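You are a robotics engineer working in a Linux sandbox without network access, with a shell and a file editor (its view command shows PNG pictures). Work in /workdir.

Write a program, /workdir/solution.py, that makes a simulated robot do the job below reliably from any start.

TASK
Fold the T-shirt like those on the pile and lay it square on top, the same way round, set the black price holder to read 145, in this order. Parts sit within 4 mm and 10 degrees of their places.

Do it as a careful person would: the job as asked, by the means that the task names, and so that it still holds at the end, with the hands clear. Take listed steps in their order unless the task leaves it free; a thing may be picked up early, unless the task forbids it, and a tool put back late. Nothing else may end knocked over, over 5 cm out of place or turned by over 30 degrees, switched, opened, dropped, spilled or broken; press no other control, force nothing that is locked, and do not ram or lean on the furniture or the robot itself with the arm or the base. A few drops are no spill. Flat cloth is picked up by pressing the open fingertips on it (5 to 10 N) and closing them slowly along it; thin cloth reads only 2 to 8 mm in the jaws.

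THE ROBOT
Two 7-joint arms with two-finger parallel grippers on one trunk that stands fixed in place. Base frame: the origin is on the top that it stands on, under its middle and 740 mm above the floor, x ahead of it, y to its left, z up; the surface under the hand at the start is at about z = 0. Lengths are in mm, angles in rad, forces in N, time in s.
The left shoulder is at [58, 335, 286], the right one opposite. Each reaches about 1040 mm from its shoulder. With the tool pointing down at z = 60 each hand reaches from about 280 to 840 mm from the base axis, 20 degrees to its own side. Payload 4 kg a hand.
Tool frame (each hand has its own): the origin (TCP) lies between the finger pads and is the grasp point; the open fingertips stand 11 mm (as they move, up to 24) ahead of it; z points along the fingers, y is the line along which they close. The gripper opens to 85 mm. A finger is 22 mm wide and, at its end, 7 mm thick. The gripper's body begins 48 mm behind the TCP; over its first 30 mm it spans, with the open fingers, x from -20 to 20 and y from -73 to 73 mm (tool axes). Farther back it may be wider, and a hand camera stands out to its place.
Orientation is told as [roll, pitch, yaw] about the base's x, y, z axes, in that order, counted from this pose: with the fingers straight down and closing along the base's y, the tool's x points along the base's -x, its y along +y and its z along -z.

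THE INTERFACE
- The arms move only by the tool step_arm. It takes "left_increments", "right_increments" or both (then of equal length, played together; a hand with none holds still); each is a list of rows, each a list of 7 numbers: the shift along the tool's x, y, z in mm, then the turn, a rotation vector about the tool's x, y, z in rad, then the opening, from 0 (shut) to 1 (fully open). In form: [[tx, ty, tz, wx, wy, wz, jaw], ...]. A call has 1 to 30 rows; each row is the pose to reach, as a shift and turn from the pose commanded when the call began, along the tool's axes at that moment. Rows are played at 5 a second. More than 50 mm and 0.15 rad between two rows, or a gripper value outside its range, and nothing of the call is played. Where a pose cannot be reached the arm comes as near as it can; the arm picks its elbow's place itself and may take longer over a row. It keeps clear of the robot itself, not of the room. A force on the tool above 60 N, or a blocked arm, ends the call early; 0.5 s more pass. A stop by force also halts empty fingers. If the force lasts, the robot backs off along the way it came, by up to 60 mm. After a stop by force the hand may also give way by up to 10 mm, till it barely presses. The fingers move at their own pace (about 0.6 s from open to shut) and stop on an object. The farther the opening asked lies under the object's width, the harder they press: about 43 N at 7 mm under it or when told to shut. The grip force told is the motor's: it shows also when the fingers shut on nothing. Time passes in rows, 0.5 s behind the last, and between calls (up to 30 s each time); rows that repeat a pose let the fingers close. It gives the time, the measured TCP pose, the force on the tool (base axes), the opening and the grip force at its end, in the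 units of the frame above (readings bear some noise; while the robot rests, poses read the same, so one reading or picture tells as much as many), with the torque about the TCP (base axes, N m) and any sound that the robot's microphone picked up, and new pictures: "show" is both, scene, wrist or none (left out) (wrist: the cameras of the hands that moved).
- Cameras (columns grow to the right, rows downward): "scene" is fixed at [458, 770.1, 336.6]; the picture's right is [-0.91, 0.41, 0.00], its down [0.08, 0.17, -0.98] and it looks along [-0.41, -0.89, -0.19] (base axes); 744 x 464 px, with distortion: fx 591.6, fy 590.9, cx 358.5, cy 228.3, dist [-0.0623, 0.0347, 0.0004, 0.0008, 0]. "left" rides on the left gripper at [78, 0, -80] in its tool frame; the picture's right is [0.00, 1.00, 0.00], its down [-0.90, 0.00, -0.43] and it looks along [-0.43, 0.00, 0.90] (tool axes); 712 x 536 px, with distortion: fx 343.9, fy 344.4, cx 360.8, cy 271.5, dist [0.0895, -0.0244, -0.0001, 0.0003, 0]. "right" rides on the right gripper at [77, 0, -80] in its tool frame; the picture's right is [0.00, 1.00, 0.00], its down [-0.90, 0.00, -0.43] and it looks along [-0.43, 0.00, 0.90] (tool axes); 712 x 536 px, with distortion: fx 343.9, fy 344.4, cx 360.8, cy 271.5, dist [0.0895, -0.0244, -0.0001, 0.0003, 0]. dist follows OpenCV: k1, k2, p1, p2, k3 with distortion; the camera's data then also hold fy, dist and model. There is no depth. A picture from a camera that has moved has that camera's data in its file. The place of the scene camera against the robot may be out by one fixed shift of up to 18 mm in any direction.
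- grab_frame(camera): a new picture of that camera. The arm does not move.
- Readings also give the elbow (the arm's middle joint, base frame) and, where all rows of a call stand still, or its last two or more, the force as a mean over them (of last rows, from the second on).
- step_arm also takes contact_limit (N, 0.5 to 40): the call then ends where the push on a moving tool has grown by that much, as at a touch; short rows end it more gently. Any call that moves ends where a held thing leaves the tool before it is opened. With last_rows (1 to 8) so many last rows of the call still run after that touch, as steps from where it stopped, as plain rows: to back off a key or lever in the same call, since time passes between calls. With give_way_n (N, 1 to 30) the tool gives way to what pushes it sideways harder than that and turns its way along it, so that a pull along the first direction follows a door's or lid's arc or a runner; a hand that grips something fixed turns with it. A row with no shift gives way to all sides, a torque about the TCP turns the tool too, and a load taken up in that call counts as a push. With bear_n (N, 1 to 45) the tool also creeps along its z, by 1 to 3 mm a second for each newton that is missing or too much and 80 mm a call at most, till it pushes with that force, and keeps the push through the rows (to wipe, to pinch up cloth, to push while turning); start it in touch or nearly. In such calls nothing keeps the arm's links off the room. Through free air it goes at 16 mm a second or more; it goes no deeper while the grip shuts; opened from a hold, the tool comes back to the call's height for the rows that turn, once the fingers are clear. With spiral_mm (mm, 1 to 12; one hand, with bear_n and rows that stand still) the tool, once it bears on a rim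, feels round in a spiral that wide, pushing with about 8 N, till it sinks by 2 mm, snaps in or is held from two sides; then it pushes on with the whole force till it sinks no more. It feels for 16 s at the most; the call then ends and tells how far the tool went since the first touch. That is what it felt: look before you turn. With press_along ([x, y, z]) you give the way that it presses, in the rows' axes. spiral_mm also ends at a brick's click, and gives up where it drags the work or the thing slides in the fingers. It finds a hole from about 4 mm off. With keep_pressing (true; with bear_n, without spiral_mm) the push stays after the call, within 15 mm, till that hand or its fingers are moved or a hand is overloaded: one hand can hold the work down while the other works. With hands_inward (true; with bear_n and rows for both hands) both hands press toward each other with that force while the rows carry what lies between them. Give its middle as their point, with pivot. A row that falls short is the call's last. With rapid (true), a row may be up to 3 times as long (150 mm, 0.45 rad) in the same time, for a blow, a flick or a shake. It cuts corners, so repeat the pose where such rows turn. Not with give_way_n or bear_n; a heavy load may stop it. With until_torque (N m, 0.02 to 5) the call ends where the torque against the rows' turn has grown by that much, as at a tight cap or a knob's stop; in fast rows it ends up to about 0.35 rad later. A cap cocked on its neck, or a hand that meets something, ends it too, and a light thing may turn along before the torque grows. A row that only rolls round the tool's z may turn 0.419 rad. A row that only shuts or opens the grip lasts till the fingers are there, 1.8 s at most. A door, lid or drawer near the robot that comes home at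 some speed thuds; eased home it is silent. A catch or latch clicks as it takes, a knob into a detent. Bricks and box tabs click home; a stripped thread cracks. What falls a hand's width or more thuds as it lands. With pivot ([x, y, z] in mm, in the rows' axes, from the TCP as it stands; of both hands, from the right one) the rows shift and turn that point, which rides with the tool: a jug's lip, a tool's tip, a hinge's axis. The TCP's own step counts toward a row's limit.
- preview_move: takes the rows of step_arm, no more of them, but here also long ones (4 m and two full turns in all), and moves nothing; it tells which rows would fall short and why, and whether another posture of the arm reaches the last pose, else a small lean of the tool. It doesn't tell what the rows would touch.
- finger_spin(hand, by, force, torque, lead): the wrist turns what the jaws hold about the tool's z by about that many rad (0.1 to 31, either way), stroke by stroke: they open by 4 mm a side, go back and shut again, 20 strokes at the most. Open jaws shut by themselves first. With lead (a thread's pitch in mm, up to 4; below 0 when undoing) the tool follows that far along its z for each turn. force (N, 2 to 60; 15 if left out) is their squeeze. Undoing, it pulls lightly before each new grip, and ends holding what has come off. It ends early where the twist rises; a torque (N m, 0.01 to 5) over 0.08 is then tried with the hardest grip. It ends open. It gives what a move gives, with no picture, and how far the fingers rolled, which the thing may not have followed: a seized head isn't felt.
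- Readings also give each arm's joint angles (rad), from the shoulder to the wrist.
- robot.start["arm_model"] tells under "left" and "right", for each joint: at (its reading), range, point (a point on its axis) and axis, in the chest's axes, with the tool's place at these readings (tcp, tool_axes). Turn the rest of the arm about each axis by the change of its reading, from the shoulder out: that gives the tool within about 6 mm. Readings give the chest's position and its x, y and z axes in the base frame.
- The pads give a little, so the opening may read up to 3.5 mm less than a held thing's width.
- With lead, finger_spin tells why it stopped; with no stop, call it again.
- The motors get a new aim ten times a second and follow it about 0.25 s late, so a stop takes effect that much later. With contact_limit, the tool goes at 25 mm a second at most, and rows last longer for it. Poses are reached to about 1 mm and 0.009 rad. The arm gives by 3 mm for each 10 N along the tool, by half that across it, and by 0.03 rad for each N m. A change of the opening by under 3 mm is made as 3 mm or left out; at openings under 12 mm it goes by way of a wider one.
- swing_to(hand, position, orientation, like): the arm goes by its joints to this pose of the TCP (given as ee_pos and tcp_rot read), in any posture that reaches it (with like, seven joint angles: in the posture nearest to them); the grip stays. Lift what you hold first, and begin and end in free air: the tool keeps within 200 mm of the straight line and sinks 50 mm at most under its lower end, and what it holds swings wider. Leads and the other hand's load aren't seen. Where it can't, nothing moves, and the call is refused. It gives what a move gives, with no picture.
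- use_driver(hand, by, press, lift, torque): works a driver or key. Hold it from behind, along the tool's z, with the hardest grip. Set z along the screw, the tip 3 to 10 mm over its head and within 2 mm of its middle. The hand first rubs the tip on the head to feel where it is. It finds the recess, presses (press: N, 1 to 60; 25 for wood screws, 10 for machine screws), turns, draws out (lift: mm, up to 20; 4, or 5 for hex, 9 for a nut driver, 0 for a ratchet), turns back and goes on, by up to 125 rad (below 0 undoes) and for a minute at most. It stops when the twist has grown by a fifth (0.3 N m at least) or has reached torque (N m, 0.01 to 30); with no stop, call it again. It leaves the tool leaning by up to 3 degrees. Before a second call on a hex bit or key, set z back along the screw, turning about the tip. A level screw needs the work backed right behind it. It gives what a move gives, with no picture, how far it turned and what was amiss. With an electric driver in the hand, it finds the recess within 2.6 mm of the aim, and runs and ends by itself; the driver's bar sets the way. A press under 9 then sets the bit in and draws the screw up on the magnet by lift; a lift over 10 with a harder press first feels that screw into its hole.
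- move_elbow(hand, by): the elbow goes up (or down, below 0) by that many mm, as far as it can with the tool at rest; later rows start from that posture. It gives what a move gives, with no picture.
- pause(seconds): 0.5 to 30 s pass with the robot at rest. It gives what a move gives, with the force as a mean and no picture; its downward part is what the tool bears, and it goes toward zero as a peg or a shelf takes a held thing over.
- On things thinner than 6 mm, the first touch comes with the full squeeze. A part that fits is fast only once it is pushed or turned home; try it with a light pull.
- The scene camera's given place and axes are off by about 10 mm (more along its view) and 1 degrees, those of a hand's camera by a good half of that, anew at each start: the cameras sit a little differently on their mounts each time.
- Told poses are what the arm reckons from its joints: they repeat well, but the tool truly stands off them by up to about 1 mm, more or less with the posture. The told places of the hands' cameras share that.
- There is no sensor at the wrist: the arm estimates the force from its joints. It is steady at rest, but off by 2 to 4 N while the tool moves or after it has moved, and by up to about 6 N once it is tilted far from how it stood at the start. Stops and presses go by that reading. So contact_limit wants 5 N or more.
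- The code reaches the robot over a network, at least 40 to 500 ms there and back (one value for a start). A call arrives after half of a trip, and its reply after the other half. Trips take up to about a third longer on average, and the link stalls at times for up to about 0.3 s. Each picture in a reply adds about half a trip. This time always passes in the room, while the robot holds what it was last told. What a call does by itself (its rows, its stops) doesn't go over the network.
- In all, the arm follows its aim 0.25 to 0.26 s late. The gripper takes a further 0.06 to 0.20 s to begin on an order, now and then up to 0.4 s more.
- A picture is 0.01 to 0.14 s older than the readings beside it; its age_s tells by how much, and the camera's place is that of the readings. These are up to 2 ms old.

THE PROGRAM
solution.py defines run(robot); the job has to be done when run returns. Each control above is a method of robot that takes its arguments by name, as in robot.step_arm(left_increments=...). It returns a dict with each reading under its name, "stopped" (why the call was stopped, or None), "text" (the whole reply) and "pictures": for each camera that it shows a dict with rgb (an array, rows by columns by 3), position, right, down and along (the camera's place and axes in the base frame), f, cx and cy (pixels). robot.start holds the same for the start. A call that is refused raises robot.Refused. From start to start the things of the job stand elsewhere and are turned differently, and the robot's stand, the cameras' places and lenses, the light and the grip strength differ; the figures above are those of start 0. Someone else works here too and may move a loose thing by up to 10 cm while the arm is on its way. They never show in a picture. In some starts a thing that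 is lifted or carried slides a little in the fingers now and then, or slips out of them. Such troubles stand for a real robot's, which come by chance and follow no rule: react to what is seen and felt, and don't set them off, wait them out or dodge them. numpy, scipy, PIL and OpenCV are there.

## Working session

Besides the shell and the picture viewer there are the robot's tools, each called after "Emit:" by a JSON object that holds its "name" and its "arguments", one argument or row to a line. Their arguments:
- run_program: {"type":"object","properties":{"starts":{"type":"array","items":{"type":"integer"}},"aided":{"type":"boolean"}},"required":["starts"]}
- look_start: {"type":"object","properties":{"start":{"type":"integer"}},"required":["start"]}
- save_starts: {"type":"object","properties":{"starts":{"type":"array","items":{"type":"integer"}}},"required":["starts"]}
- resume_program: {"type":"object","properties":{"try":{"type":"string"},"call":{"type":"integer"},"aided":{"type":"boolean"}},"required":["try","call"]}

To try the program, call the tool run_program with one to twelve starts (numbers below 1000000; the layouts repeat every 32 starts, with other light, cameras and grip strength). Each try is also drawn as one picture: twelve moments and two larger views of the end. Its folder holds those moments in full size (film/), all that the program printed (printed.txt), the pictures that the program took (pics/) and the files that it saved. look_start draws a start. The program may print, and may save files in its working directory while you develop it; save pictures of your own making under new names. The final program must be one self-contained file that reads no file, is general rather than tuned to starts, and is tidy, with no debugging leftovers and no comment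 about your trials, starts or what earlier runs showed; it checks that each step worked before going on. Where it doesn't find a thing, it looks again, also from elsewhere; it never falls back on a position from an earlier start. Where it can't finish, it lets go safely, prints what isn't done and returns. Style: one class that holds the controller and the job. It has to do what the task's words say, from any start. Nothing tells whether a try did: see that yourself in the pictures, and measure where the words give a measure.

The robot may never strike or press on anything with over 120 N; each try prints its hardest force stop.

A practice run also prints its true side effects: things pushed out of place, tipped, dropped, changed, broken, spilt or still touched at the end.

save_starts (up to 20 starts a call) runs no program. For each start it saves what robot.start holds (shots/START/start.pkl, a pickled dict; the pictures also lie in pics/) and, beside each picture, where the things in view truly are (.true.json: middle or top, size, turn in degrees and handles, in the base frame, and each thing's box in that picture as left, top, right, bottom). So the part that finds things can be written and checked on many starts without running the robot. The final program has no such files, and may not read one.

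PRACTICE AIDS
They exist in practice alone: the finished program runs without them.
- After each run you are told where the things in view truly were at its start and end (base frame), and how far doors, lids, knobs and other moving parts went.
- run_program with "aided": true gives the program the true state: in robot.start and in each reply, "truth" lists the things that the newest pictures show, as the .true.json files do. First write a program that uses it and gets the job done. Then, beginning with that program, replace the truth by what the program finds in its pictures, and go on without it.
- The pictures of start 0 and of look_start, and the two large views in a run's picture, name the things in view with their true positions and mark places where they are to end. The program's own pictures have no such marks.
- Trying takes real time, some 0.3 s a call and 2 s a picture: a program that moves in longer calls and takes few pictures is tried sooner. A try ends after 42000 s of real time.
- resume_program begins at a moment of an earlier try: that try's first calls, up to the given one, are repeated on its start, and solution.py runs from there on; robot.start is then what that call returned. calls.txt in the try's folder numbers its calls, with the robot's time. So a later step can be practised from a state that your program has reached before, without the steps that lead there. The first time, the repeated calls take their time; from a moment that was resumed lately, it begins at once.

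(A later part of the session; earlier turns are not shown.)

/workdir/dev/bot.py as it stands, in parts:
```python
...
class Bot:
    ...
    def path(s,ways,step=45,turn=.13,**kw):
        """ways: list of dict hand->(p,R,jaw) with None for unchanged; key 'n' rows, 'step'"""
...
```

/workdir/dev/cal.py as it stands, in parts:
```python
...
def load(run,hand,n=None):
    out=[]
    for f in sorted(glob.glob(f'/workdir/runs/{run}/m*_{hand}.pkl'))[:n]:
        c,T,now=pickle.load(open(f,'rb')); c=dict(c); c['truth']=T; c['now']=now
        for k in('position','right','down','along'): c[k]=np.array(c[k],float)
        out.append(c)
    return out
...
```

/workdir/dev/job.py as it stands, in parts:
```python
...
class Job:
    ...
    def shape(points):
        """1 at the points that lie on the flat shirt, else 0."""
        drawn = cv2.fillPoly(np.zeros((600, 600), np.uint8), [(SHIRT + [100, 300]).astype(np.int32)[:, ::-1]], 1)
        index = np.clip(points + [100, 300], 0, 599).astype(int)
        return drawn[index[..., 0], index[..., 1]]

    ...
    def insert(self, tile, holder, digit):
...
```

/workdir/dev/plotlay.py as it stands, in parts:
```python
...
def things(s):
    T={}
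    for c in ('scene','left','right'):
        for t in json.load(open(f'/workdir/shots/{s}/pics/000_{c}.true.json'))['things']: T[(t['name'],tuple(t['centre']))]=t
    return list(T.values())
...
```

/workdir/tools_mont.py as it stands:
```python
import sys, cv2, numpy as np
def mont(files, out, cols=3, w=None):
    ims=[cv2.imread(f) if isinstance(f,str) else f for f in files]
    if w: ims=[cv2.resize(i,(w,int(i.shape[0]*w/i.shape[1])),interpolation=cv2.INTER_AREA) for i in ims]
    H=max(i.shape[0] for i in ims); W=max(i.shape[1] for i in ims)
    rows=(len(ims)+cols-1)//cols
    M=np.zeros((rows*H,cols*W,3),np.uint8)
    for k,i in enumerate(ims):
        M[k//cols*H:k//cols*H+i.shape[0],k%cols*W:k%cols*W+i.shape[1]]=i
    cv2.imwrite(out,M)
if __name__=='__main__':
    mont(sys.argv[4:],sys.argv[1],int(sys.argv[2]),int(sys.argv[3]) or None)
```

```bash
cd /workdir && cat dev/xfer.py dev/rig.py dev/exp.py solution.py; cat summ.sh snaps.py pics.py cmp.py
```

```text
from rig import *
def scoops(self, packet, half, at, lay, tilts=(0.55,0.7,0.85), depth=24):
    here = np.r_[placed([at, 0], packet), packet[2]]
    there = np.r_[placed([at, 0], self.pile), packet[2] + wrap(self.pile[2] - packet[2])]
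    top=PILE_TOP+lay[0][1]
    stations = [(here, 0, -62, 80, 0), (here, 0, -62, 10, 0), (here, 0, 0, 10, 0), (here, 0, 0, 60, 0), (here, np.sign(lay[0][0])*20, 0, top, lay[0][2])]
    stations += [(there, a, 0, PILE_TOP+z, r) for a,z,r in lay]
    stations += [(there, 0, -60, PILE_TOP + 30, 0), (there, 0, -60, PILE_TOP + 130, 0)]
    ways = {}
    for hand in HANDS:
        side, options = SIDE[hand] * np.sign(np.cos(packet[2])), []
        for toe, tilt, camera in itertools.product(np.arange(-0.7, 0.71, 0.1), tilts, (0, np.pi)):
            way = []
            for place, ahead, reach, z, roll in stations:
                inward = side * (toe - np.pi / 2)
                yaw = inward + side * np.pi * (0.5 + roll) + camera
                way.append(np.r_[placed([ahead, side * (half[1] - depth)] + reach * heading(inward), place), z, place[2] + yaw, tilt * heading(inward - yaw)])
            way = np.array(way)
            way[:, 3] -= 2 * np.pi * np.round(self.posture(hand, way)[5].mean() / (2 * np.pi))
            away = np.broadcast_to(self.rest(OTHER[hand]), way.shape)
            strain = self.strain({hand: way, OTHER[hand]: away}).max()
            options.append((strain + 25 * abs(toe) ** 2 + 40 * abs(tilt - tilts[-1]) + 2 * abs(self.posture(hand, way)[5]).max(), strain, way, toe, tilt, camera))
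        ways[hand] = min(options, key=lambda option: option[0])
        job.note("scoop", (hand, np.round([*ways[hand][:2], *ways[hand][3:]], 2)))
    return [{h: ways[h][2][k] for h in HANDS} for k in range(len(stations))]
def transfer(self, ways, opening=.6, slack=3):
    self.travel({h: np.r_[ways[0][h], opening] for h in HANDS})
    self.move({h: ways[1][h] + [0, 0, 28, 0, 0, 0] for h in HANDS})
    for hand in HANDS:
        self.move({hand: ways[1][hand]}, speed=25, contact_limit=5)
    level = {h: np.r_[ways[2][h][:2], self.pose(h)[2], ways[2][h][3:]] for h in HANDS}
    self.move(level, speed=60)
    self.grip(HANDS, 0.0)
    self.move(ways[3], speed=150)
    before=self.span(); self.stretch(before+44); extra=(self.span()-before)/2-slack; log('EXTRA',extra,self.span())
    for way in ways[4:]:
        out=np.r_[unit(way['left'][:2]-way['right'][:2])*extra,0,0,0,0]
        for h in HANDS: way[h]=way[h]+SIDE[h]*out
    self.move(*ways[4:6], speed=150)
    job.note("scene")
    self.move(*ways[6:-3], speed=120)
    job.note("scene")
    self.move(ways[-3], speed=120)
    self.grip(HANDS, 0.4)
    self.move(*ways[-2:], speed=120)
def run_no(): return int(os.getcwd().split('/')[-1][:3])
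"""dev harness: logging, pickled pictures, resume support"""
import numpy as np, cv2, os, time, pickle, json, builtins, sys
import job
from job import *
np.set_printoptions(suppress=True,linewidth=200,precision=2)
def log(*a,**k):
    with open('log.txt','a') as f: builtins.print(*a,file=f)
job.print=log
def start_no():
    return int(os.getcwd().split('start')[-1].split('_')[0])
class Dev(Job):
    def __init__(s,robot):
        resumed='arm_model' not in robot.start
        if resumed:
            st=pickle.load(open('/workdir/shots/1/start.pkl','rb'))
            robot.start['arm_model']=st['arm_model']; robot.start.setdefault('chest position',st['chest position'])
        s.n=0; s.quiet=False; s.t0=time.time()
        Job.__init__(s,robot)
        if resumed: s.jaw={h:(0. if s.now[h+'_grasp_force']>5 else min(1,s.now[h+'_finger_gap']/85)) for h in HANDS}
    def call(s,name,**kw):
        t=time.time(); r=Job.call(s,name,**kw); s.n+=1
        if r.get('truth'): s.truth=r['truth']
        for cam,c in (r.get('pictures') or {}).items():
            pickle.dump((c,r.get('truth'),{k:v for k,v in s.now.items() if k not in('pictures','truth','text')}),open(f'm{s.n:03d}_{cam}.pkl','wb'))
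        if s.quiet: return r
        extra=[l for l in r['text'].split('\n') if not any(l.startswith(k) for k in('clock','left_','right_','chest','left joints','right joints'))]
        hs=[h for h in HANDS if h+'_increments' in kw or kw.get('hand')==h]
        log(f"[{s.n}] {name[:4]} t={r.get('clock')} T={time.time()-s.t0:.0f}",*(f"{h[0]}{s.pose(h)[:3].round().astype(int).tolist()}{s.pose(h)[3:].round(2).tolist()} F{np.round(s.now[h+'_contact_force']).astype(int).tolist()} g{s.now[h+'_finger_gap']}".replace(' ','') for h in hs),r['stopped'] or '',' | '.join(extra)[:300] if name!='grab_frame' else kw['camera'])
        return r
def ortho(c,z=4,x0=50,x1=650,y0=-600,y1=250,s=1.):
    XX,YY=np.meshgrid(np.arange(x0,x1,s),np.arange(y0,y1,s),indexing='ij')
    uv=Job.project(c,np.stack([XX,YY,XX*0+z],-1)).astype(np.float32)
    return cv2.remap(c['rgb'],uv[...,0],uv[...,1],cv2.INTER_LINEAR)
def boxes_from(truth):
    B={}
    for i,t in enumerate(truth):
        if 'size' in t and t['name'] in('price holder','number tile','folded t-shirt','number board'):
            B[t['name']+str(i)]=(*t['centre'][:2],np.radians(t['yaw']),t['size'][0]/2,t['size'][1]/2,t['foot_top_z'][1] if t['name']!='number board' else 6)
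    return B
def offline(s):
    from plotlay import things
    class R: pass
    r=R(); r.start=pickle.load(open(f'/workdir/shots/{s}/start.pkl','rb')); b=Job(r); b.boxes.update(boxes_from(things(s))); return b
def show(pl):
    return f'cost {pl[0]:.1f} worst {pl[1]:.1f} '+' ; '.join(h[0]+' '+' '.join(str(w[h][3:].round(2).tolist()).replace(' ','') for w in pl[2]) for h in pl[2][0])
def look(b,name):
    b.travel({'right':np.array([330,-330,400,-1.57,0,0.15,1]),'left':np.array([400,100,360,-.5,0,0,1])})
    c=b.picture('right'); cv2.imwrite(name+'.png',ortho(c)[...,::-1]); own(b); return c
def own(b):
    for t in b.truth:
        if t['name']=='blue t-shirt': log('own',np.array(t['own_corners']).astype(int).tolist(),'neck',t['neck'],'open',t['lies_open'],'top',t['top_z'],'corners',np.array(t['corners']).astype(int).tolist()); return t
def fold(p,q,hgt,lead=.4,z0=0,z1=14):
    p,q=np.array(p,float),np.array(q,float); d=unit(q-p)
    return [aim(p,z0+75),aim(p,z0,free=(.05,.6,.05)),aim(p+(q-p)*.15,hgt*.7+z0),aim((p+q)/2,hgt+z0),aim(p+(q-p)*.85,hgt*.7+z1/2,lean=-d*lead*.7),aim(q,z1,lean=-d*lead),aim(q+d*20,z1+80,lean=-d*lead)]
def lookpile(b,name,c=(383,67)):
    b.travel({'left':np.array([c[0],c[1]-60,400,-1.57,0,0.15,1]),'right':np.array([400,-400,360,0,0,0,1])})
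    c=b.picture('left'); cv2.imwrite(name+'.png',ortho(c,z=80,x0=150,x1=600,y0=-200,y1=330,s=.7)[...,::-1]); own(b); return c

def setup(b,S=None):
    if S is None:
        S=b.survey(); pickle.dump((S,b.mount),open('survey.pkl','wb'))
    p,q=b.find_pile(S); b.pile=p; b.boxes['pile']=(*p,125,105,70)
    h,q=b.find_holder(S); b.boxes['holder']=(*h[[0,1,3]],78,25,35); B=b.find_boards(S,h)[0]; b.boxes['board']=(*B[[0,1,3]],75,100,66)
    m,v=b.find_shirt(S); c=GRID[m].mean(0); b.edge=b.find_edge(S,c[1]); b.hem_x=float(np.clip(b.edge-410,145,200)); b.lane=b.choose_lane(c[1])
    log('lane',b.lane,b.edge); return m
def resume_setup(b,run):
    S,b.mount=pickle.load(open(f'/workdir/runs/{run}_start{start_no()}/survey.pkl','rb')); pickle.dump((S,b.mount),open('survey.pkl','wb')); return setup(b,S)
def snap(b,name,mv,grips=()):
    m,v=mv; im=np.nan_to_num(np.nanmean(v,0)).astype(np.uint8)[...,::-1].copy(); P=lambda p:(int((p[1]+820)/2),int((p[0]+80)/2))
    cv2.drawContours(im,cv2.findContours(m.astype(np.uint8),0,1)[0],-1,(255,255,255),1)
    for p,n in grips: cv2.line(im,P(p-17*n),P(p+17*n),(0,0,255),2)
    t=[t for t in getattr(b,'truth',[]) if t['name']=='blue t-shirt']
    for k,c in enumerate(t[0]['own_corners'] if t else []): cv2.circle(im,P(c),3,[(0,255,255),(0,160,255),(255,0,255),(255,160,255)][k],-1)
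    cv2.putText(im,f'{start_no()} {name}',(130,62),0,.45,(255,255,255))
    b.snaps=getattr(b,'snaps',0)+1
    cv2.imwrite(f's{b.snaps:02d}.png',im[50:370,125:445]); pickle.dump((m,v.astype(np.float16)[:,40:400,100:480],t,name),open(f's{b.snaps:02d}.pkl','wb'))

import warnings; warnings.simplefilter('ignore')
CUR={}
def _note(kind,a=None,c=None):
    b=CUR.get('b')
    if kind in('pick','carry'):
        if a[1]>8 or kind=='pick': log(kind,show(a)[:260])
    elif kind in('look','trail'): snap(b,kind,a,c or ())
    elif kind in('apex','hem','quarter','grips'):
        log('DO',kind); f=f's{b.snaps:02d}.png'; im=cv2.imread(f); P=lambda p:(int((p[1]+820)/2)-125,int((p[0]+80)/2)-50)
        for p,n in c: cv2.line(im,P(p-17*n),P(p+17*n),(0,0,255),2)
        cv2.putText(im,kind,(100,12),0,.45,(255,255,0)); cv2.imwrite(f,im)
    elif kind=='scene':
        if getattr(b,'film',0): b.call('grab_frame',camera='scene')
    elif kind=='hemfit':
        log('FIT',a)
        if b is not None and getattr(b,'snaps',0):
            f=f's{b.snaps:02d}.png'; im=cv2.imread(f); q=placed(SHIRT,c); cv2.polylines(im,[np.c_[(q[:,1]+820)/2-125,(q[:,0]+80)/2-50].astype(np.int32)],True,(0,255,0)); cv2.imwrite(f,im)
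    else: log(kind.upper(),a)
job.note=_note
_init=Dev.__init__
def _i(s,robot): _init(s,robot); CUR['b']=s
Dev.__init__=_i

def verdict(b):
    t=[t for t in b.truth if t['name']=='blue t-shirt'][0]; P=max((t for t in b.truth if t['name']=='folded t-shirt'),key=lambda t:t['centre'][2])
    a=np.radians(P['yaw']+90); a=b.pile[2]+wrap(2*(a-b.pile[2]))/2; pl=np.r_[P['centre'][:2],a]
    log('VERDICT corners',local(np.array(t['corners']),pl).round().tolist(),'own',local(np.array(t['own_corners']),pl).round().tolist(),'neck',local(np.array(t['neck']),pl).round().tolist(),t['neck'][2],'top',t['top_z'],'pile',P['centre'],P['yaw'])
def pilepics(b):
    b.grip(HANDS,1.0); b.stand_by('right'); out=[]
    for yaw,lean in((b.pile[2]+np.pi/2,0),(b.pile[2]+np.pi,-.6),(b.pile[2]-np.pi/2,-.6)):
        out+=b.view('left',np.r_[b.pile[:2],85],yaw,300,lean)
    verdict(b); return out
from xfer import *
def run(robot):
    b=Dev(robot); resume_setup(b,'033'); b.film=1; b.lane=-233
    q,half=np.array([328.3,-229.5,3.21]),np.array([104.,90])
    at,lay=[(52,[(-165,205,0),(-160,160,0),(-90,125,0),(-35,70,0),(0,24,0)]),
            (-6,[(80,160,0),(75,120,0),(35,75,0),(5,45,0),(0,24,0)]),
            (-36,[(135,190,0),(125,150,0),(65,105,0),(20,60,0),(0,24,0)])][run_no()-40]
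    transfer(b,scoops(b,q,half,at,lay)); pilepics(b)
import sys, importlib
sys.path.insert(0,'/workdir/dev')
def run(robot):
    import exp
    exp.run(robot)
#!/bin/bash
for d in $(ls -d /workdir/runs/$1_start* | sort -t t -k3 -n); do echo "== ${d##*start} $(grep -o 'T=[0-9]*' $d/log.txt | tail -1) $(grep -c 'out of reach' $d/log.txt)oor $(grep -cE 'left the|slipp|lost' $d/log.txt)slip" $(grep -E "^(${2:-DO|SPAN|RESULT})" $d/log.txt | sed -E 's/(\.[0-9]{2})[0-9]+/\1/g; s/np.float64//g' | tr '\n' ';'); grep -A12 Traceback $d/printed.txt | tail -4; done
import sys,glob,cv2,numpy as np
from tools_mont import mont
run=sys.argv[1]; cols=int(sys.argv[2]); w=int(sys.argv[3]); sel=sys.argv[4:]
D=sorted(glob.glob(f'/workdir/runs/{run}_start*'),key=lambda d:int(d.split('start')[-1])); ims=[]
for d in D:
    if sel and not sel[0].startswith('-') and d.split('start')[-1] not in sel: continue
    F=sorted(glob.glob(d+'/s[0-9]*.png'))
    if sel and sel[0].startswith('-'): n=-int(sel[0]); F=F[-n:]; ims+=[cv2.imread(f) for f in F]+[np.zeros((320,320,3),np.uint8)]*(n-len(F))
    else: ims+=[cv2.imread(f) for f in F]
mont(ims,'/workdir/view/a.jpg',cols,w)
import sys,glob,pickle,cv2
from tools_mont import mont
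# pics.py RUNDIR n cols w [x,y,w,h]
F=sorted(glob.glob(f'/workdir/runs/{sys.argv[1]}*/m*.pkl'))[-int(sys.argv[2]):]; ims=[pickle.load(open(f,'rb'))[0]['rgb'][...,::-1] for f in F]
if len(sys.argv)>5: x,y,w,h=map(int,sys.argv[5].split(',')); ims=[i[y:y+h,x:x+w] for i in ims]
mont(ims,'/workdir/view/b.jpg',int(sys.argv[3]),int(sys.argv[4])); print([f.split('/')[-1] for f in F])
import sys,glob,pickle,cv2,numpy as np
sys.path.insert(0,'/workdir/dev')
from job import Job
from tools_mont import mont
# cmp.py n w RUN... : last n pictures of each run, cropped round the own shirt
ims=[]; n=int(sys.argv[1])
for r in sys.argv[3:]:
  for d in sorted(glob.glob(f'/workdir/runs/{r}*')):
    F=sorted(glob.glob(d+'/m*.pkl'))[-n:]
    for f in F:
        c,t,_=pickle.load(open(f,'rb')); t=[x for x in t or [] if x['name']=='blue t-shirt']
        im=c['rgb'][...,::-1]; H,W=im.shape[:2]; s=220 if 'scene' in f else 340
        u,v=Job.project(c,np.array(t[0]['centre'])) if t else (W/2,H/2-40)
        u=int(np.clip(u-s/2,0,W-s)); v=int(np.clip(v-s/2,0,H-s)); ims.append(cv2.resize(im[v:v+s,u:u+s],(340,340)))
    ims+=[np.zeros((340,340,3),np.uint8)]*(n-len(F))
mont(ims,'/workdir/view/b.jpg',n if n>2 else 6,int(sys.argv[2]))
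```

```bash
cd /workdir && cat dev/plotlay.py | head -14; python3 - <<'E'
import sys,json,glob
sys.path.insert(0,'dev')
from plotlay import things
for t in things(1): print({k:v for k,v in t.items() if k not in('box',)})
for s in range(32):
    T=things(s)
    print(s,[(t['name'][:8],t.get('yaw'),[round(c) for c in t['centre'][:2]]) for t in T if t['name'] in('price holder','number tile','number board')])
E
```

```text
import json,cv2,numpy as np,sys
sys.path.insert(0,'/workdir'); from tools_mont import mont
def things(s):
    T={}
    for c in ('scene','left','right'):
        for t in json.load(open(f'/workdir/shots/{s}/pics/000_{c}.true.json'))['things']: T[(t['name'],tuple(t['centre']))]=t
    return list(T.values())
if __name__=='__main__':
  ims=[]
  for s in range(32):
    k=.36; im=np.full((int(620*k),int(950*k),3),255,np.uint8); P=lambda p:(int((p[1]+680)*k),int((p[0]+20)*k))
    for c,r in(((60,-330),46),((60,330),46),((0,0),55)): cv2.circle(im,P(c),int(r*k),(90,90,90),-1)
    cv2.line(im,P((557,-800)),P((557,400)),(0,0,0))
    for t in things(s):
{'name': 'blue t-shirt', 'centre': [322.0, -200.0, 35.0], 'corners': [[293.0, -306.0, 2.0], [415.0, -201.0, 7.0], [331.0, -96.0, 7.0], [202.0, -206.0, 11.0]], 'top_z': 117.0, 'own_corners': [[366.0, -207.0, 1.0], [316.0, -227.0, 2.0], [206.0, -210.0, 1.0], [362.0, -142.0, 1.0]], 'lies_open': 0.18, 'neck': [292.0, -199.0, 56.0]}
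{'name': 'price holder', 'centre': [264.0, -480.0, 19.0], 'size': [156.0, 50.0, 26.0], 'yaw': -119.0, 'tilt': 10, 'foot_top_z': [-1.0, 39.0]}
{'name': 'number tile', 'centre': [434.0, -516.0, 35.0], 'size': [36.0, 6.0, 58.0], 'yaw': 76.0, 'tilt': 0, 'foot_top_z': [6.0, 64.0]}
{'name': 'number tile', 'centre': [366.0, -540.0, 35.0], 'size': [36.0, 6.0, 58.0], 'yaw': 76.0, 'tilt': 0, 'foot_top_z': [6.0, 64.0]}
{'name': 'number tile', 'centre': [414.0, -594.0, 35.0], 'size': [36.0, 6.0, 58.0], 'yaw': 76.0, 'tilt': 0, 'foot_top_z': [6.0, 64.0]}
{'name': 'number board', 'centre': [352.0, -536.0, 8.0], 'size': [170.0, 200.0, 16.0], 'yaw': 76.0, 'tilt': 0, 'foot_top_z': [0.0, 16.0]}
{'name': 'folded t-shirt', 'centre': [328.0, 86.0, 58.0], 'size': [189.0, 229.0, 21.0], 'yaw': 56.0, 'tilt': 0, 'foot_top_z': [48.0, 68.0]}
{'name': 'folded t-shirt', 'centre': [331.0, 84.0, 37.0], 'size': [189.0, 229.0, 21.0], 'yaw': 57.0, 'tilt': 0, 'foot_top_z': [27.0, 48.0]}
{'name': 'facecloth', 'centre': [154.0, -730.0, 24.0], 'corners': [[85.0, -780.0, 9.0], [214.0, -790.0, 30.0], [270.0, -663.0, 13.0], [79.0, -681.0, 7.0]], 'top_z': 76.0, 'own_corners': [[175.0, -798.0, 18.0], [119.0, -743.0, 3.0], [85.0, -780.0, 9.0], [270.0, -663.0, 13.0]], 'lies_open': 0.21}
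{'name': 'shirt board', 'centre': [328.0, 88.0, 3.0], 'size': [210.0, 250.0, 6.0], 'yaw': 56.0, 'tilt': 0, 'foot_top_z': [0.0, 6.0]}
0 [('price ho', 169.0, [205, 76]), ('number t', -91.0, [63, 117]), ('number t', -91.0, [124, 157]), ('number t', -91.0, [64, 197])]
1 [('price ho', -119.0, [264, -480]), ('number t', 76.0, [434, -516]), ('number t', 76.0, [366, -540]), ('number t', 76.0, [414, -594]), ('number b', 76.0, [352, -536])]
2 [('price ho', -55.0, [296, -507]), ('number t', 91.0, [452, -518]), ('number t', 91.0, [393, -559]), ('number t', 91.0, [454, -598]), ('number b', 91.0, [378, -559])]
3 [('price ho', 84.0, [239, 92]), ('number t', -83.0, [88, 109]), ('number t', -83.0, [143, 155]), ('number t', -83.0, [78, 188]), ('number b', -83.0, [158, 157])]
4 [('price ho', 29.0, [265, -497]), ('number t', 96.0, [448, -511]), ('number t', 96.0, [392, -557]), ('number t', 96.0, [456, -591]), ('number b', 96.0, [377, -558])]
5 [('price ho', -70.0, [336, -494]), ('number t', 94.0, [459, -491]), ('number t', 94.0, [402, -535]), ('number t', 94.0, [465, -571]), ('number b', 94.0, [387, -537])]
6 [('price ho', 170.0, [271, -472]), ('number t', 83.0, [406, -509]), ('number t', 83.0, [342, -542]), ('number t', 83.0, [397, -588]), ('number b', 83.0, [327, -540])]
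7 [('price ho', 41.0, [270, -498]), ('number t', 95.0, [438, -508]), ('number t', 95.0, [382, -553]), ('number t', 95.0, [445, -588]), ('number b', 95.0, [367, -554])]
8 [('price ho', -148.0, [272, -499]), ('number t', 91.0, [425, -520]), ('number t', 91.0, [366, -561]), ('number t', 91.0, [427, -600]), ('number b', 91.0, [351, -561])]
9 [('price ho', -147.0, [283, -529]), ('number t', 87.0, [463, -514]), ('number t', 87.0, [401, -551]), ('number t', 87.0, [459, -594]), ('number b', 87.0, [386, -550])]
10 [('price ho', 172.0, [308, -475]), ('number t', 101.0, [459, -499]), ('number t', 101.0, [407, -550]), ('number t', 101.0, [473, -578]), ('number b', 101.0, [392, -552])]
11 [('price ho', 51.0, [261, -529]), ('number t', 97.0, [433, -507]), ('number t', 97.0, [379, -555]), ('number t', 97.0, [443, -587]), ('number b', 97.0, [364, -557])]
12 [('price ho', -76.0, [283, -480]), ('number t', 93.0, [449, -521]), ('number t', 93.0, [391, -564]), ('number t', 93.0, [452, -601]), ('number b', 93.0, [376, -564])]
13 [('price ho', 162.0, [375, -474]), ('number t', 92.0, [474, -526]), ('number t', 92.0, [415, -568]), ('number t', 92.0, [477, -605]), ('number b', 92.0, [400, -568])]
14 [('price ho', 78.0, [317, -492]), ('number t', 89.0, [465, -516]), ('number t', 89.0, [405, -556]), ('number t', 89.0, [464, -596]), ('number b', 89.0, [390, -556])]
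15 [('price ho', -41.0, [300, -490]), ('number t', 99.0, [450, -503]), ('number t', 99.0, [396, -552]), ('number t', 99.0, [462, -582]), ('number b', 99.0, [382, -554])]
16 [('price ho', -80.0, [276, -514]), ('number t', 78.0, [452, -513]), ('number t', 78.0, [385, -541]), ('number t', 78.0, [436, -592]), ('number b', 78.0, [370, -538])]
17 [('price ho', 40.0, [273, -574]), ('number t', 94.0, [431, -517]), ('number t', 94.0, [373, -560]), ('number t', 94.0, [436, -597]), ('number b', 94.0, [358, -561])]
18 [('price ho', 139.0, [265, -563]), ('number t', 102.0, [440, -498]), ('number t', 102.0, [389, -550]), ('number t', 102.0, [456, -576]), ('number b', 102.0, [375, -553])]
19 [('price ho', -160.0, [263, -605]), ('number t', 94.0, [427, -517]), ('number t', 94.0, [370, -561]), ('number t', 94.0, [433, -597]), ('number b', 94.0, [355, -562])]
20 [('price ho', 163.0, [296, -473]), ('number t', 90.0, [428, -522]), ('number t', 90.0, [367, -561]), ('number t', 90.0, [427, -602]), ('number b', 90.0, [352, -561])]
21 [('price ho', 139.0, [216, 141]), ('number t', -88.0, [65, 116]), ('number t', -88.0, [124, 157]), ('number t', -88.0, [63, 195]), ('number b', -88.0, [139, 158])]
22 [('price ho', -44.0, [258, -573]), ('number t', 87.0, [425, -524]), ('number t', 87.0, [364, -561]), ('number t', 87.0, [422, -604]), ('number b', 87.0, [349, -561])]
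23 [('price ho', 87.0, [298, -531]), ('number t', 87.0, [440, -497]), ('number t', 87.0, [378, -535]), ('number t', 87.0, [436, -577]), ('number b', 87.0, [363, -534])]
24 [('price ho', -100.0, [353, -479]), ('number t', 78.0, [452, -521]), ('number t', 78.0, [385, -548]), ('number t', 78.0, [436, -599]), ('number b', 78.0, [371, -544])]
25 [('price ho', -50.0, [323, -473]), ('number t', 96.0, [469, -499]), ('number t', 96.0, [413, -544]), ('number t', 96.0, [477, -578]), ('number b', 96.0, [398, -546])]
26 [('price ho', -119.0, [270, -514]), ('number t', 87.0, [447, -525]), ('number t', 87.0, [384, -561]), ('number t', 87.0, [442, -605]), ('number b', 87.0, [369, -560])]
27 [('price ho', -1.0, [310, -471]), ('number t', 87.0, [413, -495]), ('number t', 87.0, [351, -532]), ('number t', 87.0, [409, -575]), ('number b', 87.0, [336, -531])]
28 [('price ho', 115.0, [297, -477]), ('number t', 79.0, [455, -501]), ('number t', 79.0, [389, -529]), ('number t', 79.0, [440, -580]), ('number b', 79.0, [374, -526])]
29 [('price ho', -52.0, [262, -549]), ('number t', 95.0, [437, -492]), ('number t', 95.0, [381, -538]), ('number t', 95.0, [444, -572]), ('number b', 95.0, [366, -539])]
30 [('price ho', 74.0, [281, -539]), ('number t', 90.0, [447, -498]), ('number t', 90.0, [387, -537]), ('number t', 90.0, [447, -578]), ('number b', 90.0, [372, -537])]
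31 [('price ho', 71.0, [344, -513]), ('number t', 75.0, [452, -521]), ('number t', 75.0, [383, -544]), ('number t', 75.0, [431, -598]), ('number b', 75.0, [369, -540])]
```

```bash
cd /workdir && ls runs/030_start*/ | head -50; cat dev/t6.py dev/t7.py
```

```text
runs/030_start1/:
calls.txt
film
film.png
log.txt
m002_left.pkl
m003_right.pkl
m005_left.pkl
m006_right.pkl
m008_left.pkl
m009_right.pkl
m011_left.pkl
m012_right.pkl
m014_left.pkl
m015_right.pkl
m019_right.pkl
m021_right.pkl
m023_right.pkl
m025_right.pkl
m028_right.pkl
m031_right.pkl
m033_right.pkl
m035_right.pkl
m038_right.pkl
m044_right.pkl
m047_right.pkl
m049_right.pkl
m053_right.pkl
m059_right.pkl
m062_right.pkl
m064_right.pkl
m068_right.pkl
pics
printed.txt
solution.py
survey.pkl

runs/030_start13/:
calls.txt
film
film.png
log.txt
m002_left.pkl
m003_right.pkl
m005_left.pkl
m006_right.pkl
m008_left.pkl
m009_right.pkl
m011_left.pkl
m012_right.pkl
from rig import *
import time
from plotlay import things
for s in range(32):
    out=[]; job.note=lambda k,a: out.append(f'{a[0][0]}{a[1]}')
    b=offline(s); T=[t for t in things(s) if t['name']=='folded t-shirt']
    if not T: continue
    P=max(T,key=lambda t:t['centre'][2])
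    B=s in(0,3,21); a=np.radians(P['yaw']+90); a0=0 if B else np.pi; a=a0+wrap(2*(a-a0))/2
    b.pile=np.r_[P['centre'][:2],a]; b.edge=746 if B else 557; b.hem_x=146; lane=b.choose_lane(-200)
    w=b.scoops(np.array([560 if B else 340,lane,a0]),[108,90]); 
    print(s,b.pile,round(lane),*out,b.strain({h:np.array([x[h] for x in w]) for h in HANDS}).max(-1).round().astype(int))
from rig import *
import glob; sys.path.insert(0,"/workdir")
from tools_mont import mont
ims=[]
for d in sorted(glob.glob('/workdir/runs/033_start*')):
    s=int(d.split('start')[-1]); b=offline(s); b.edge=557; job.note=lambda *a:0
    for f in sorted(glob.glob(d+'/s[0-9]*.pkl')):
        m,v,t,n=pickle.load(open(f,'rb'))
        if n!='look' or m.sum()*4<95000: continue
        V=np.full((len(v),)+GRID.shape[:2]+(3,),np.nan,np.float32); V[:,40:400,100:480]=v
        p,c=b.find_hem(m)
        if c is None or b.shows_print(m,V) or abs(p[2])>.4: continue
        p=b.find_middle(m,p); fl=b.flatness(m,p)-[0.4, 0.4, 0.25, 0.25, 0.2, -0.1]
        out=(m&~(cv2.dilate(b.shape(local(GRID,p)),np.ones((13,13)))>0)).sum()*4
        print(len(ims),s,f[-7:-4],p,fl,out,int(local(GRID[m],p)[:,0].min()))
        im=cv2.imread(f[:-3]+'png')[30:290,30:290].copy(); cv2.putText(im,str(len(ims)),(5,15),0,.6,(0,0,255),2); ims.append(im)
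mont(ims,'/workdir/view/a.jpg',6,260)
```

```bash
cd /workdir && ls runs | tail -30 | tr '\n' ' '; ls runs/030_start1/film; python3 -c "
import cv2
im=cv2.imread('runs/030_start1/film.png'); print(im.shape)
h=im.shape[0]; cv2.imwrite('view/a.jpg',im[int(h*0.55):])
"; python3 -c "
import json
d=json.load(open('/workdir/shots/1/pics/000_right.true.json')); print([k for k in d]); print({k:v for k,v in d.items() if k!='things'})"
```

```text
030_start1 030_start13 030_start19 030_start21 030_start24 030_start3 031_start13 031_start2 031_start24 031_start4 031_start7 031_start9 032_start7 033_start13 033_start19 033_start2 033_start24 033_start4 033_start5 033_start7 033_start9 034_start9 035_start9 036_start9 037_start9 038_start9 039_start9 040_start9 041_start9 042_start9 00_0s.png
01_7s.png
02_22s.png
03_28s.png
04_40s.png
05_50s.png
06_68s.png
07_78s.png
08_90s.png
09_95s.png
10_106s.png
11_109s.png
(1000, 1280, 3)
['time_s', 'things']
{'time_s': 0.0}
```

View /workdir/view/a.jpg

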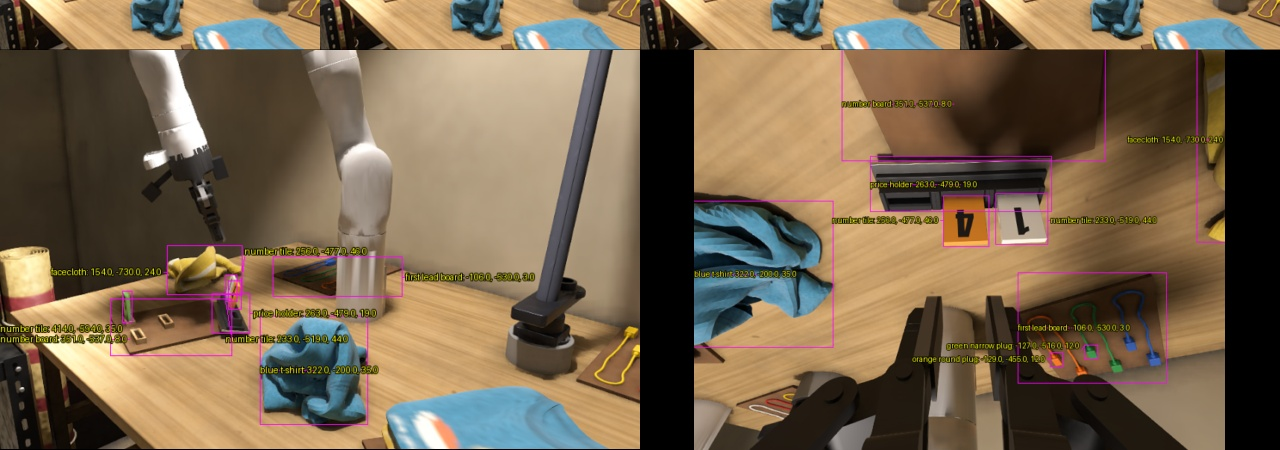

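```bash
cd /workdir && python3 - <<'E'
import pickle,glob,cv2
from tools_mont import mont
F=sorted(glob.glob('runs/030_start1/m*.pkl'))
ims=[pickle.load(open(f,'rb'))[0]['rgb'][150:450,210:510,::-1] for f in F[-13:-1]]
mont(ims,'view/b.jpg',4,330); print([f[-14:] for f in F[-13:-1]])
E
grep -v grab runs/030_start1/log.txt | tail -32 | cut -c1-200; grep -E "VERDICT|EXTRA|SCOOP" runs/042_start9/log.txt
```

```text
['m028_right.pkl', 'm031_right.pkl', 'm033_right.pkl', 'm035_right.pkl', 'm038_right.pkl', 'm044_right.pkl', 'm047_right.pkl', 'm049_right.pkl', 'm053_right.pkl', 'm059_right.pkl', 'm062_right.pkl', 'm064_right.pkl']
[30] step t=64.5 T=59 l[390,480,330][0.0,0.0,0.0]F[0,-2,-1]g85.1 r[279,-457,109][-2.1,0.0,0.0]F[0,0,0]g85.1  
[32] step t=67.9 T=61 l[389,480,330][0.0,0.0,0.0]F[0,-2,-1]g85.1 r[245,-465,110][-0.53,-0.0,0.0]F[0,-1,0]g85.1  
[34] step t=71.2 T=64 l[389,480,330][0.0,0.0,0.0]F[0,-2,-1]g85.1 r[253,-499,109][1.04,0.0,0.0]F[0,2,1]g85.1  
holder [ 261.5  -478.7    32.65    1.06   -0.01   -0.17] 0.6067895350477254
hold right -3.141592653589793 -0.4
[36] step t=77.9 T=69 l[389,480,330][0.0,0.0,0.0]F[0,-2,-1]g85.1 r[366,-541,114][-1.82,-0.4,-0.0]F[0,-2,0]g25.3  
[37] swin t=80.5 T=71 r[366,-541,115][-1.81,-0.4,0.0]F[-1,0,0]g25.3  
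[39] step t=81.6 T=72 r[367,-540,69][-1.81,-0.39,0.0]F[0,2,-1]g25.3  
[40] step t=82.5 T=73 r[366,-540,44][-1.81,-0.41,0.0]F[-2,1,-1]g25.3  
[41] step t=83.7 T=74 r[366,-540,45][-1.81,-0.4,0.0]F[-3,1,-1]g5.9  
[42] step t=84.6 T=75 r[366,-540,64][-1.81,-0.4,0.0]F[0,0,-1]g5.9  
[43] step t=86.4 T=77 r[259,-477,126][-2.05,-0.4,0.18]F[1,-1,0]g5.9  
[45] step t=87.4 T=79 r[255,-476,77][-2.05,-0.4,0.17]F[0,0,0]g5.9  
[46] step t=88.2 T=79 r[255,-476,75][-2.05,-0.41,0.17]F[-1,-1,0]g5.9  
[48] step t=90.0 T=82 r[258,-476,62][-2.04,-0.41,0.17]F[0,-1,2]g5.9 stopped in row 6 (right hand): the force on the tool changed by as much as was asked; the commanded pose now lies on the row's line,
short 4 [0.92 0.   9.37]
[50] step t=91.2 T=84 r[256,-477,61][-2.05,-0.41,0.17]F[0,-1,2]g20.9  
[51] step t=92.3 T=85 r[248,-472,122][-2.05,-0.41,0.17]F[1,0,0]g20.9  
hold right -3.141592653589793 -0.30000000000000004
[52] step t=94.0 T=87 l[389,480,330][0.0,0.0,0.0]F[0,-2,-1]g85.1 r[436,-516,114][-1.81,-0.29,0.0]F[-2,-1,0]g24.0  
[54] step t=95.0 T=88 r[433,-517,69][-1.81,-0.29,0.0]F[1,2,-2]g24.0  
[55] step t=96.0 T=89 r[435,-516,44][-1.81,-0.3,0.01]F[0,0,-1]g24.0  
[56] step t=97.1 T=90 r[434,-516,44][-1.81,-0.3,0.01]F[0,0,0]g5.9  
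[57] step t=98.1 T=91 r[435,-517,65][-1.81,-0.3,0.01]F[-1,1,-2]g5.9  
[58] step t=100.0 T=93 r[235,-519,128][-2.06,-0.3,0.17]F[1,0,0]g5.9  
[60] step t=101.1 T=95 r[231,-517,77][-2.06,-0.31,0.17]F[0,-1,-1]g5.9  
[61] step t=101.8 T=95 r[232,-517,74][-2.06,-0.31,0.17]F[1,-1,0]g5.9  
[63] step t=104.0 T=98 r[235,-519,54][-2.06,-0.31,0.17]F[0,0,0]g5.9 stopped in row 7 (right hand): the force on the tool changed by as much as was asked; the commanded pose now lies on the row's line,
short 1 [ 0.14 -0.33  2.54]
[65] step t=105.0 T=100 r[235,-519,54][-2.06,-0.31,0.17]F[-1,0,0]g20.9  
[66] step t=106.0 T=101 r[224,-514,121][-2.05,-0.31,0.17]F[0,0,0]g20.9  
[67] step t=109.4 T=103 l[389,480,330][0.0,0.0,0.0]F[0,-2,-1]g85.1 r[276,-487,160][-0.51,-0.3,0.0]F[-1,1,-2]g20.9  
SCOOP ('left', array([37.09, 16.85,  0.7 ,  0.7 ,  3.14]))
SCOOP ('right', array([9.47, 5.79, 0.2 , 0.85, 3.14]))
EXTRA 3.7860934705472715 145.87119242490994
VERDICT corners [[82.0, 113.0], [-102.0, 81.0], [-93.0, -83.0], [91.0, -104.0]] own [[66.0, 63.0], [75.0, -63.0], [24.0, 2.0], [-0.0, 61.0]] neck [102.0, 7.0] 70.0 top 110.0 pile [383.0, 67.0, 58.0] 108.0
```

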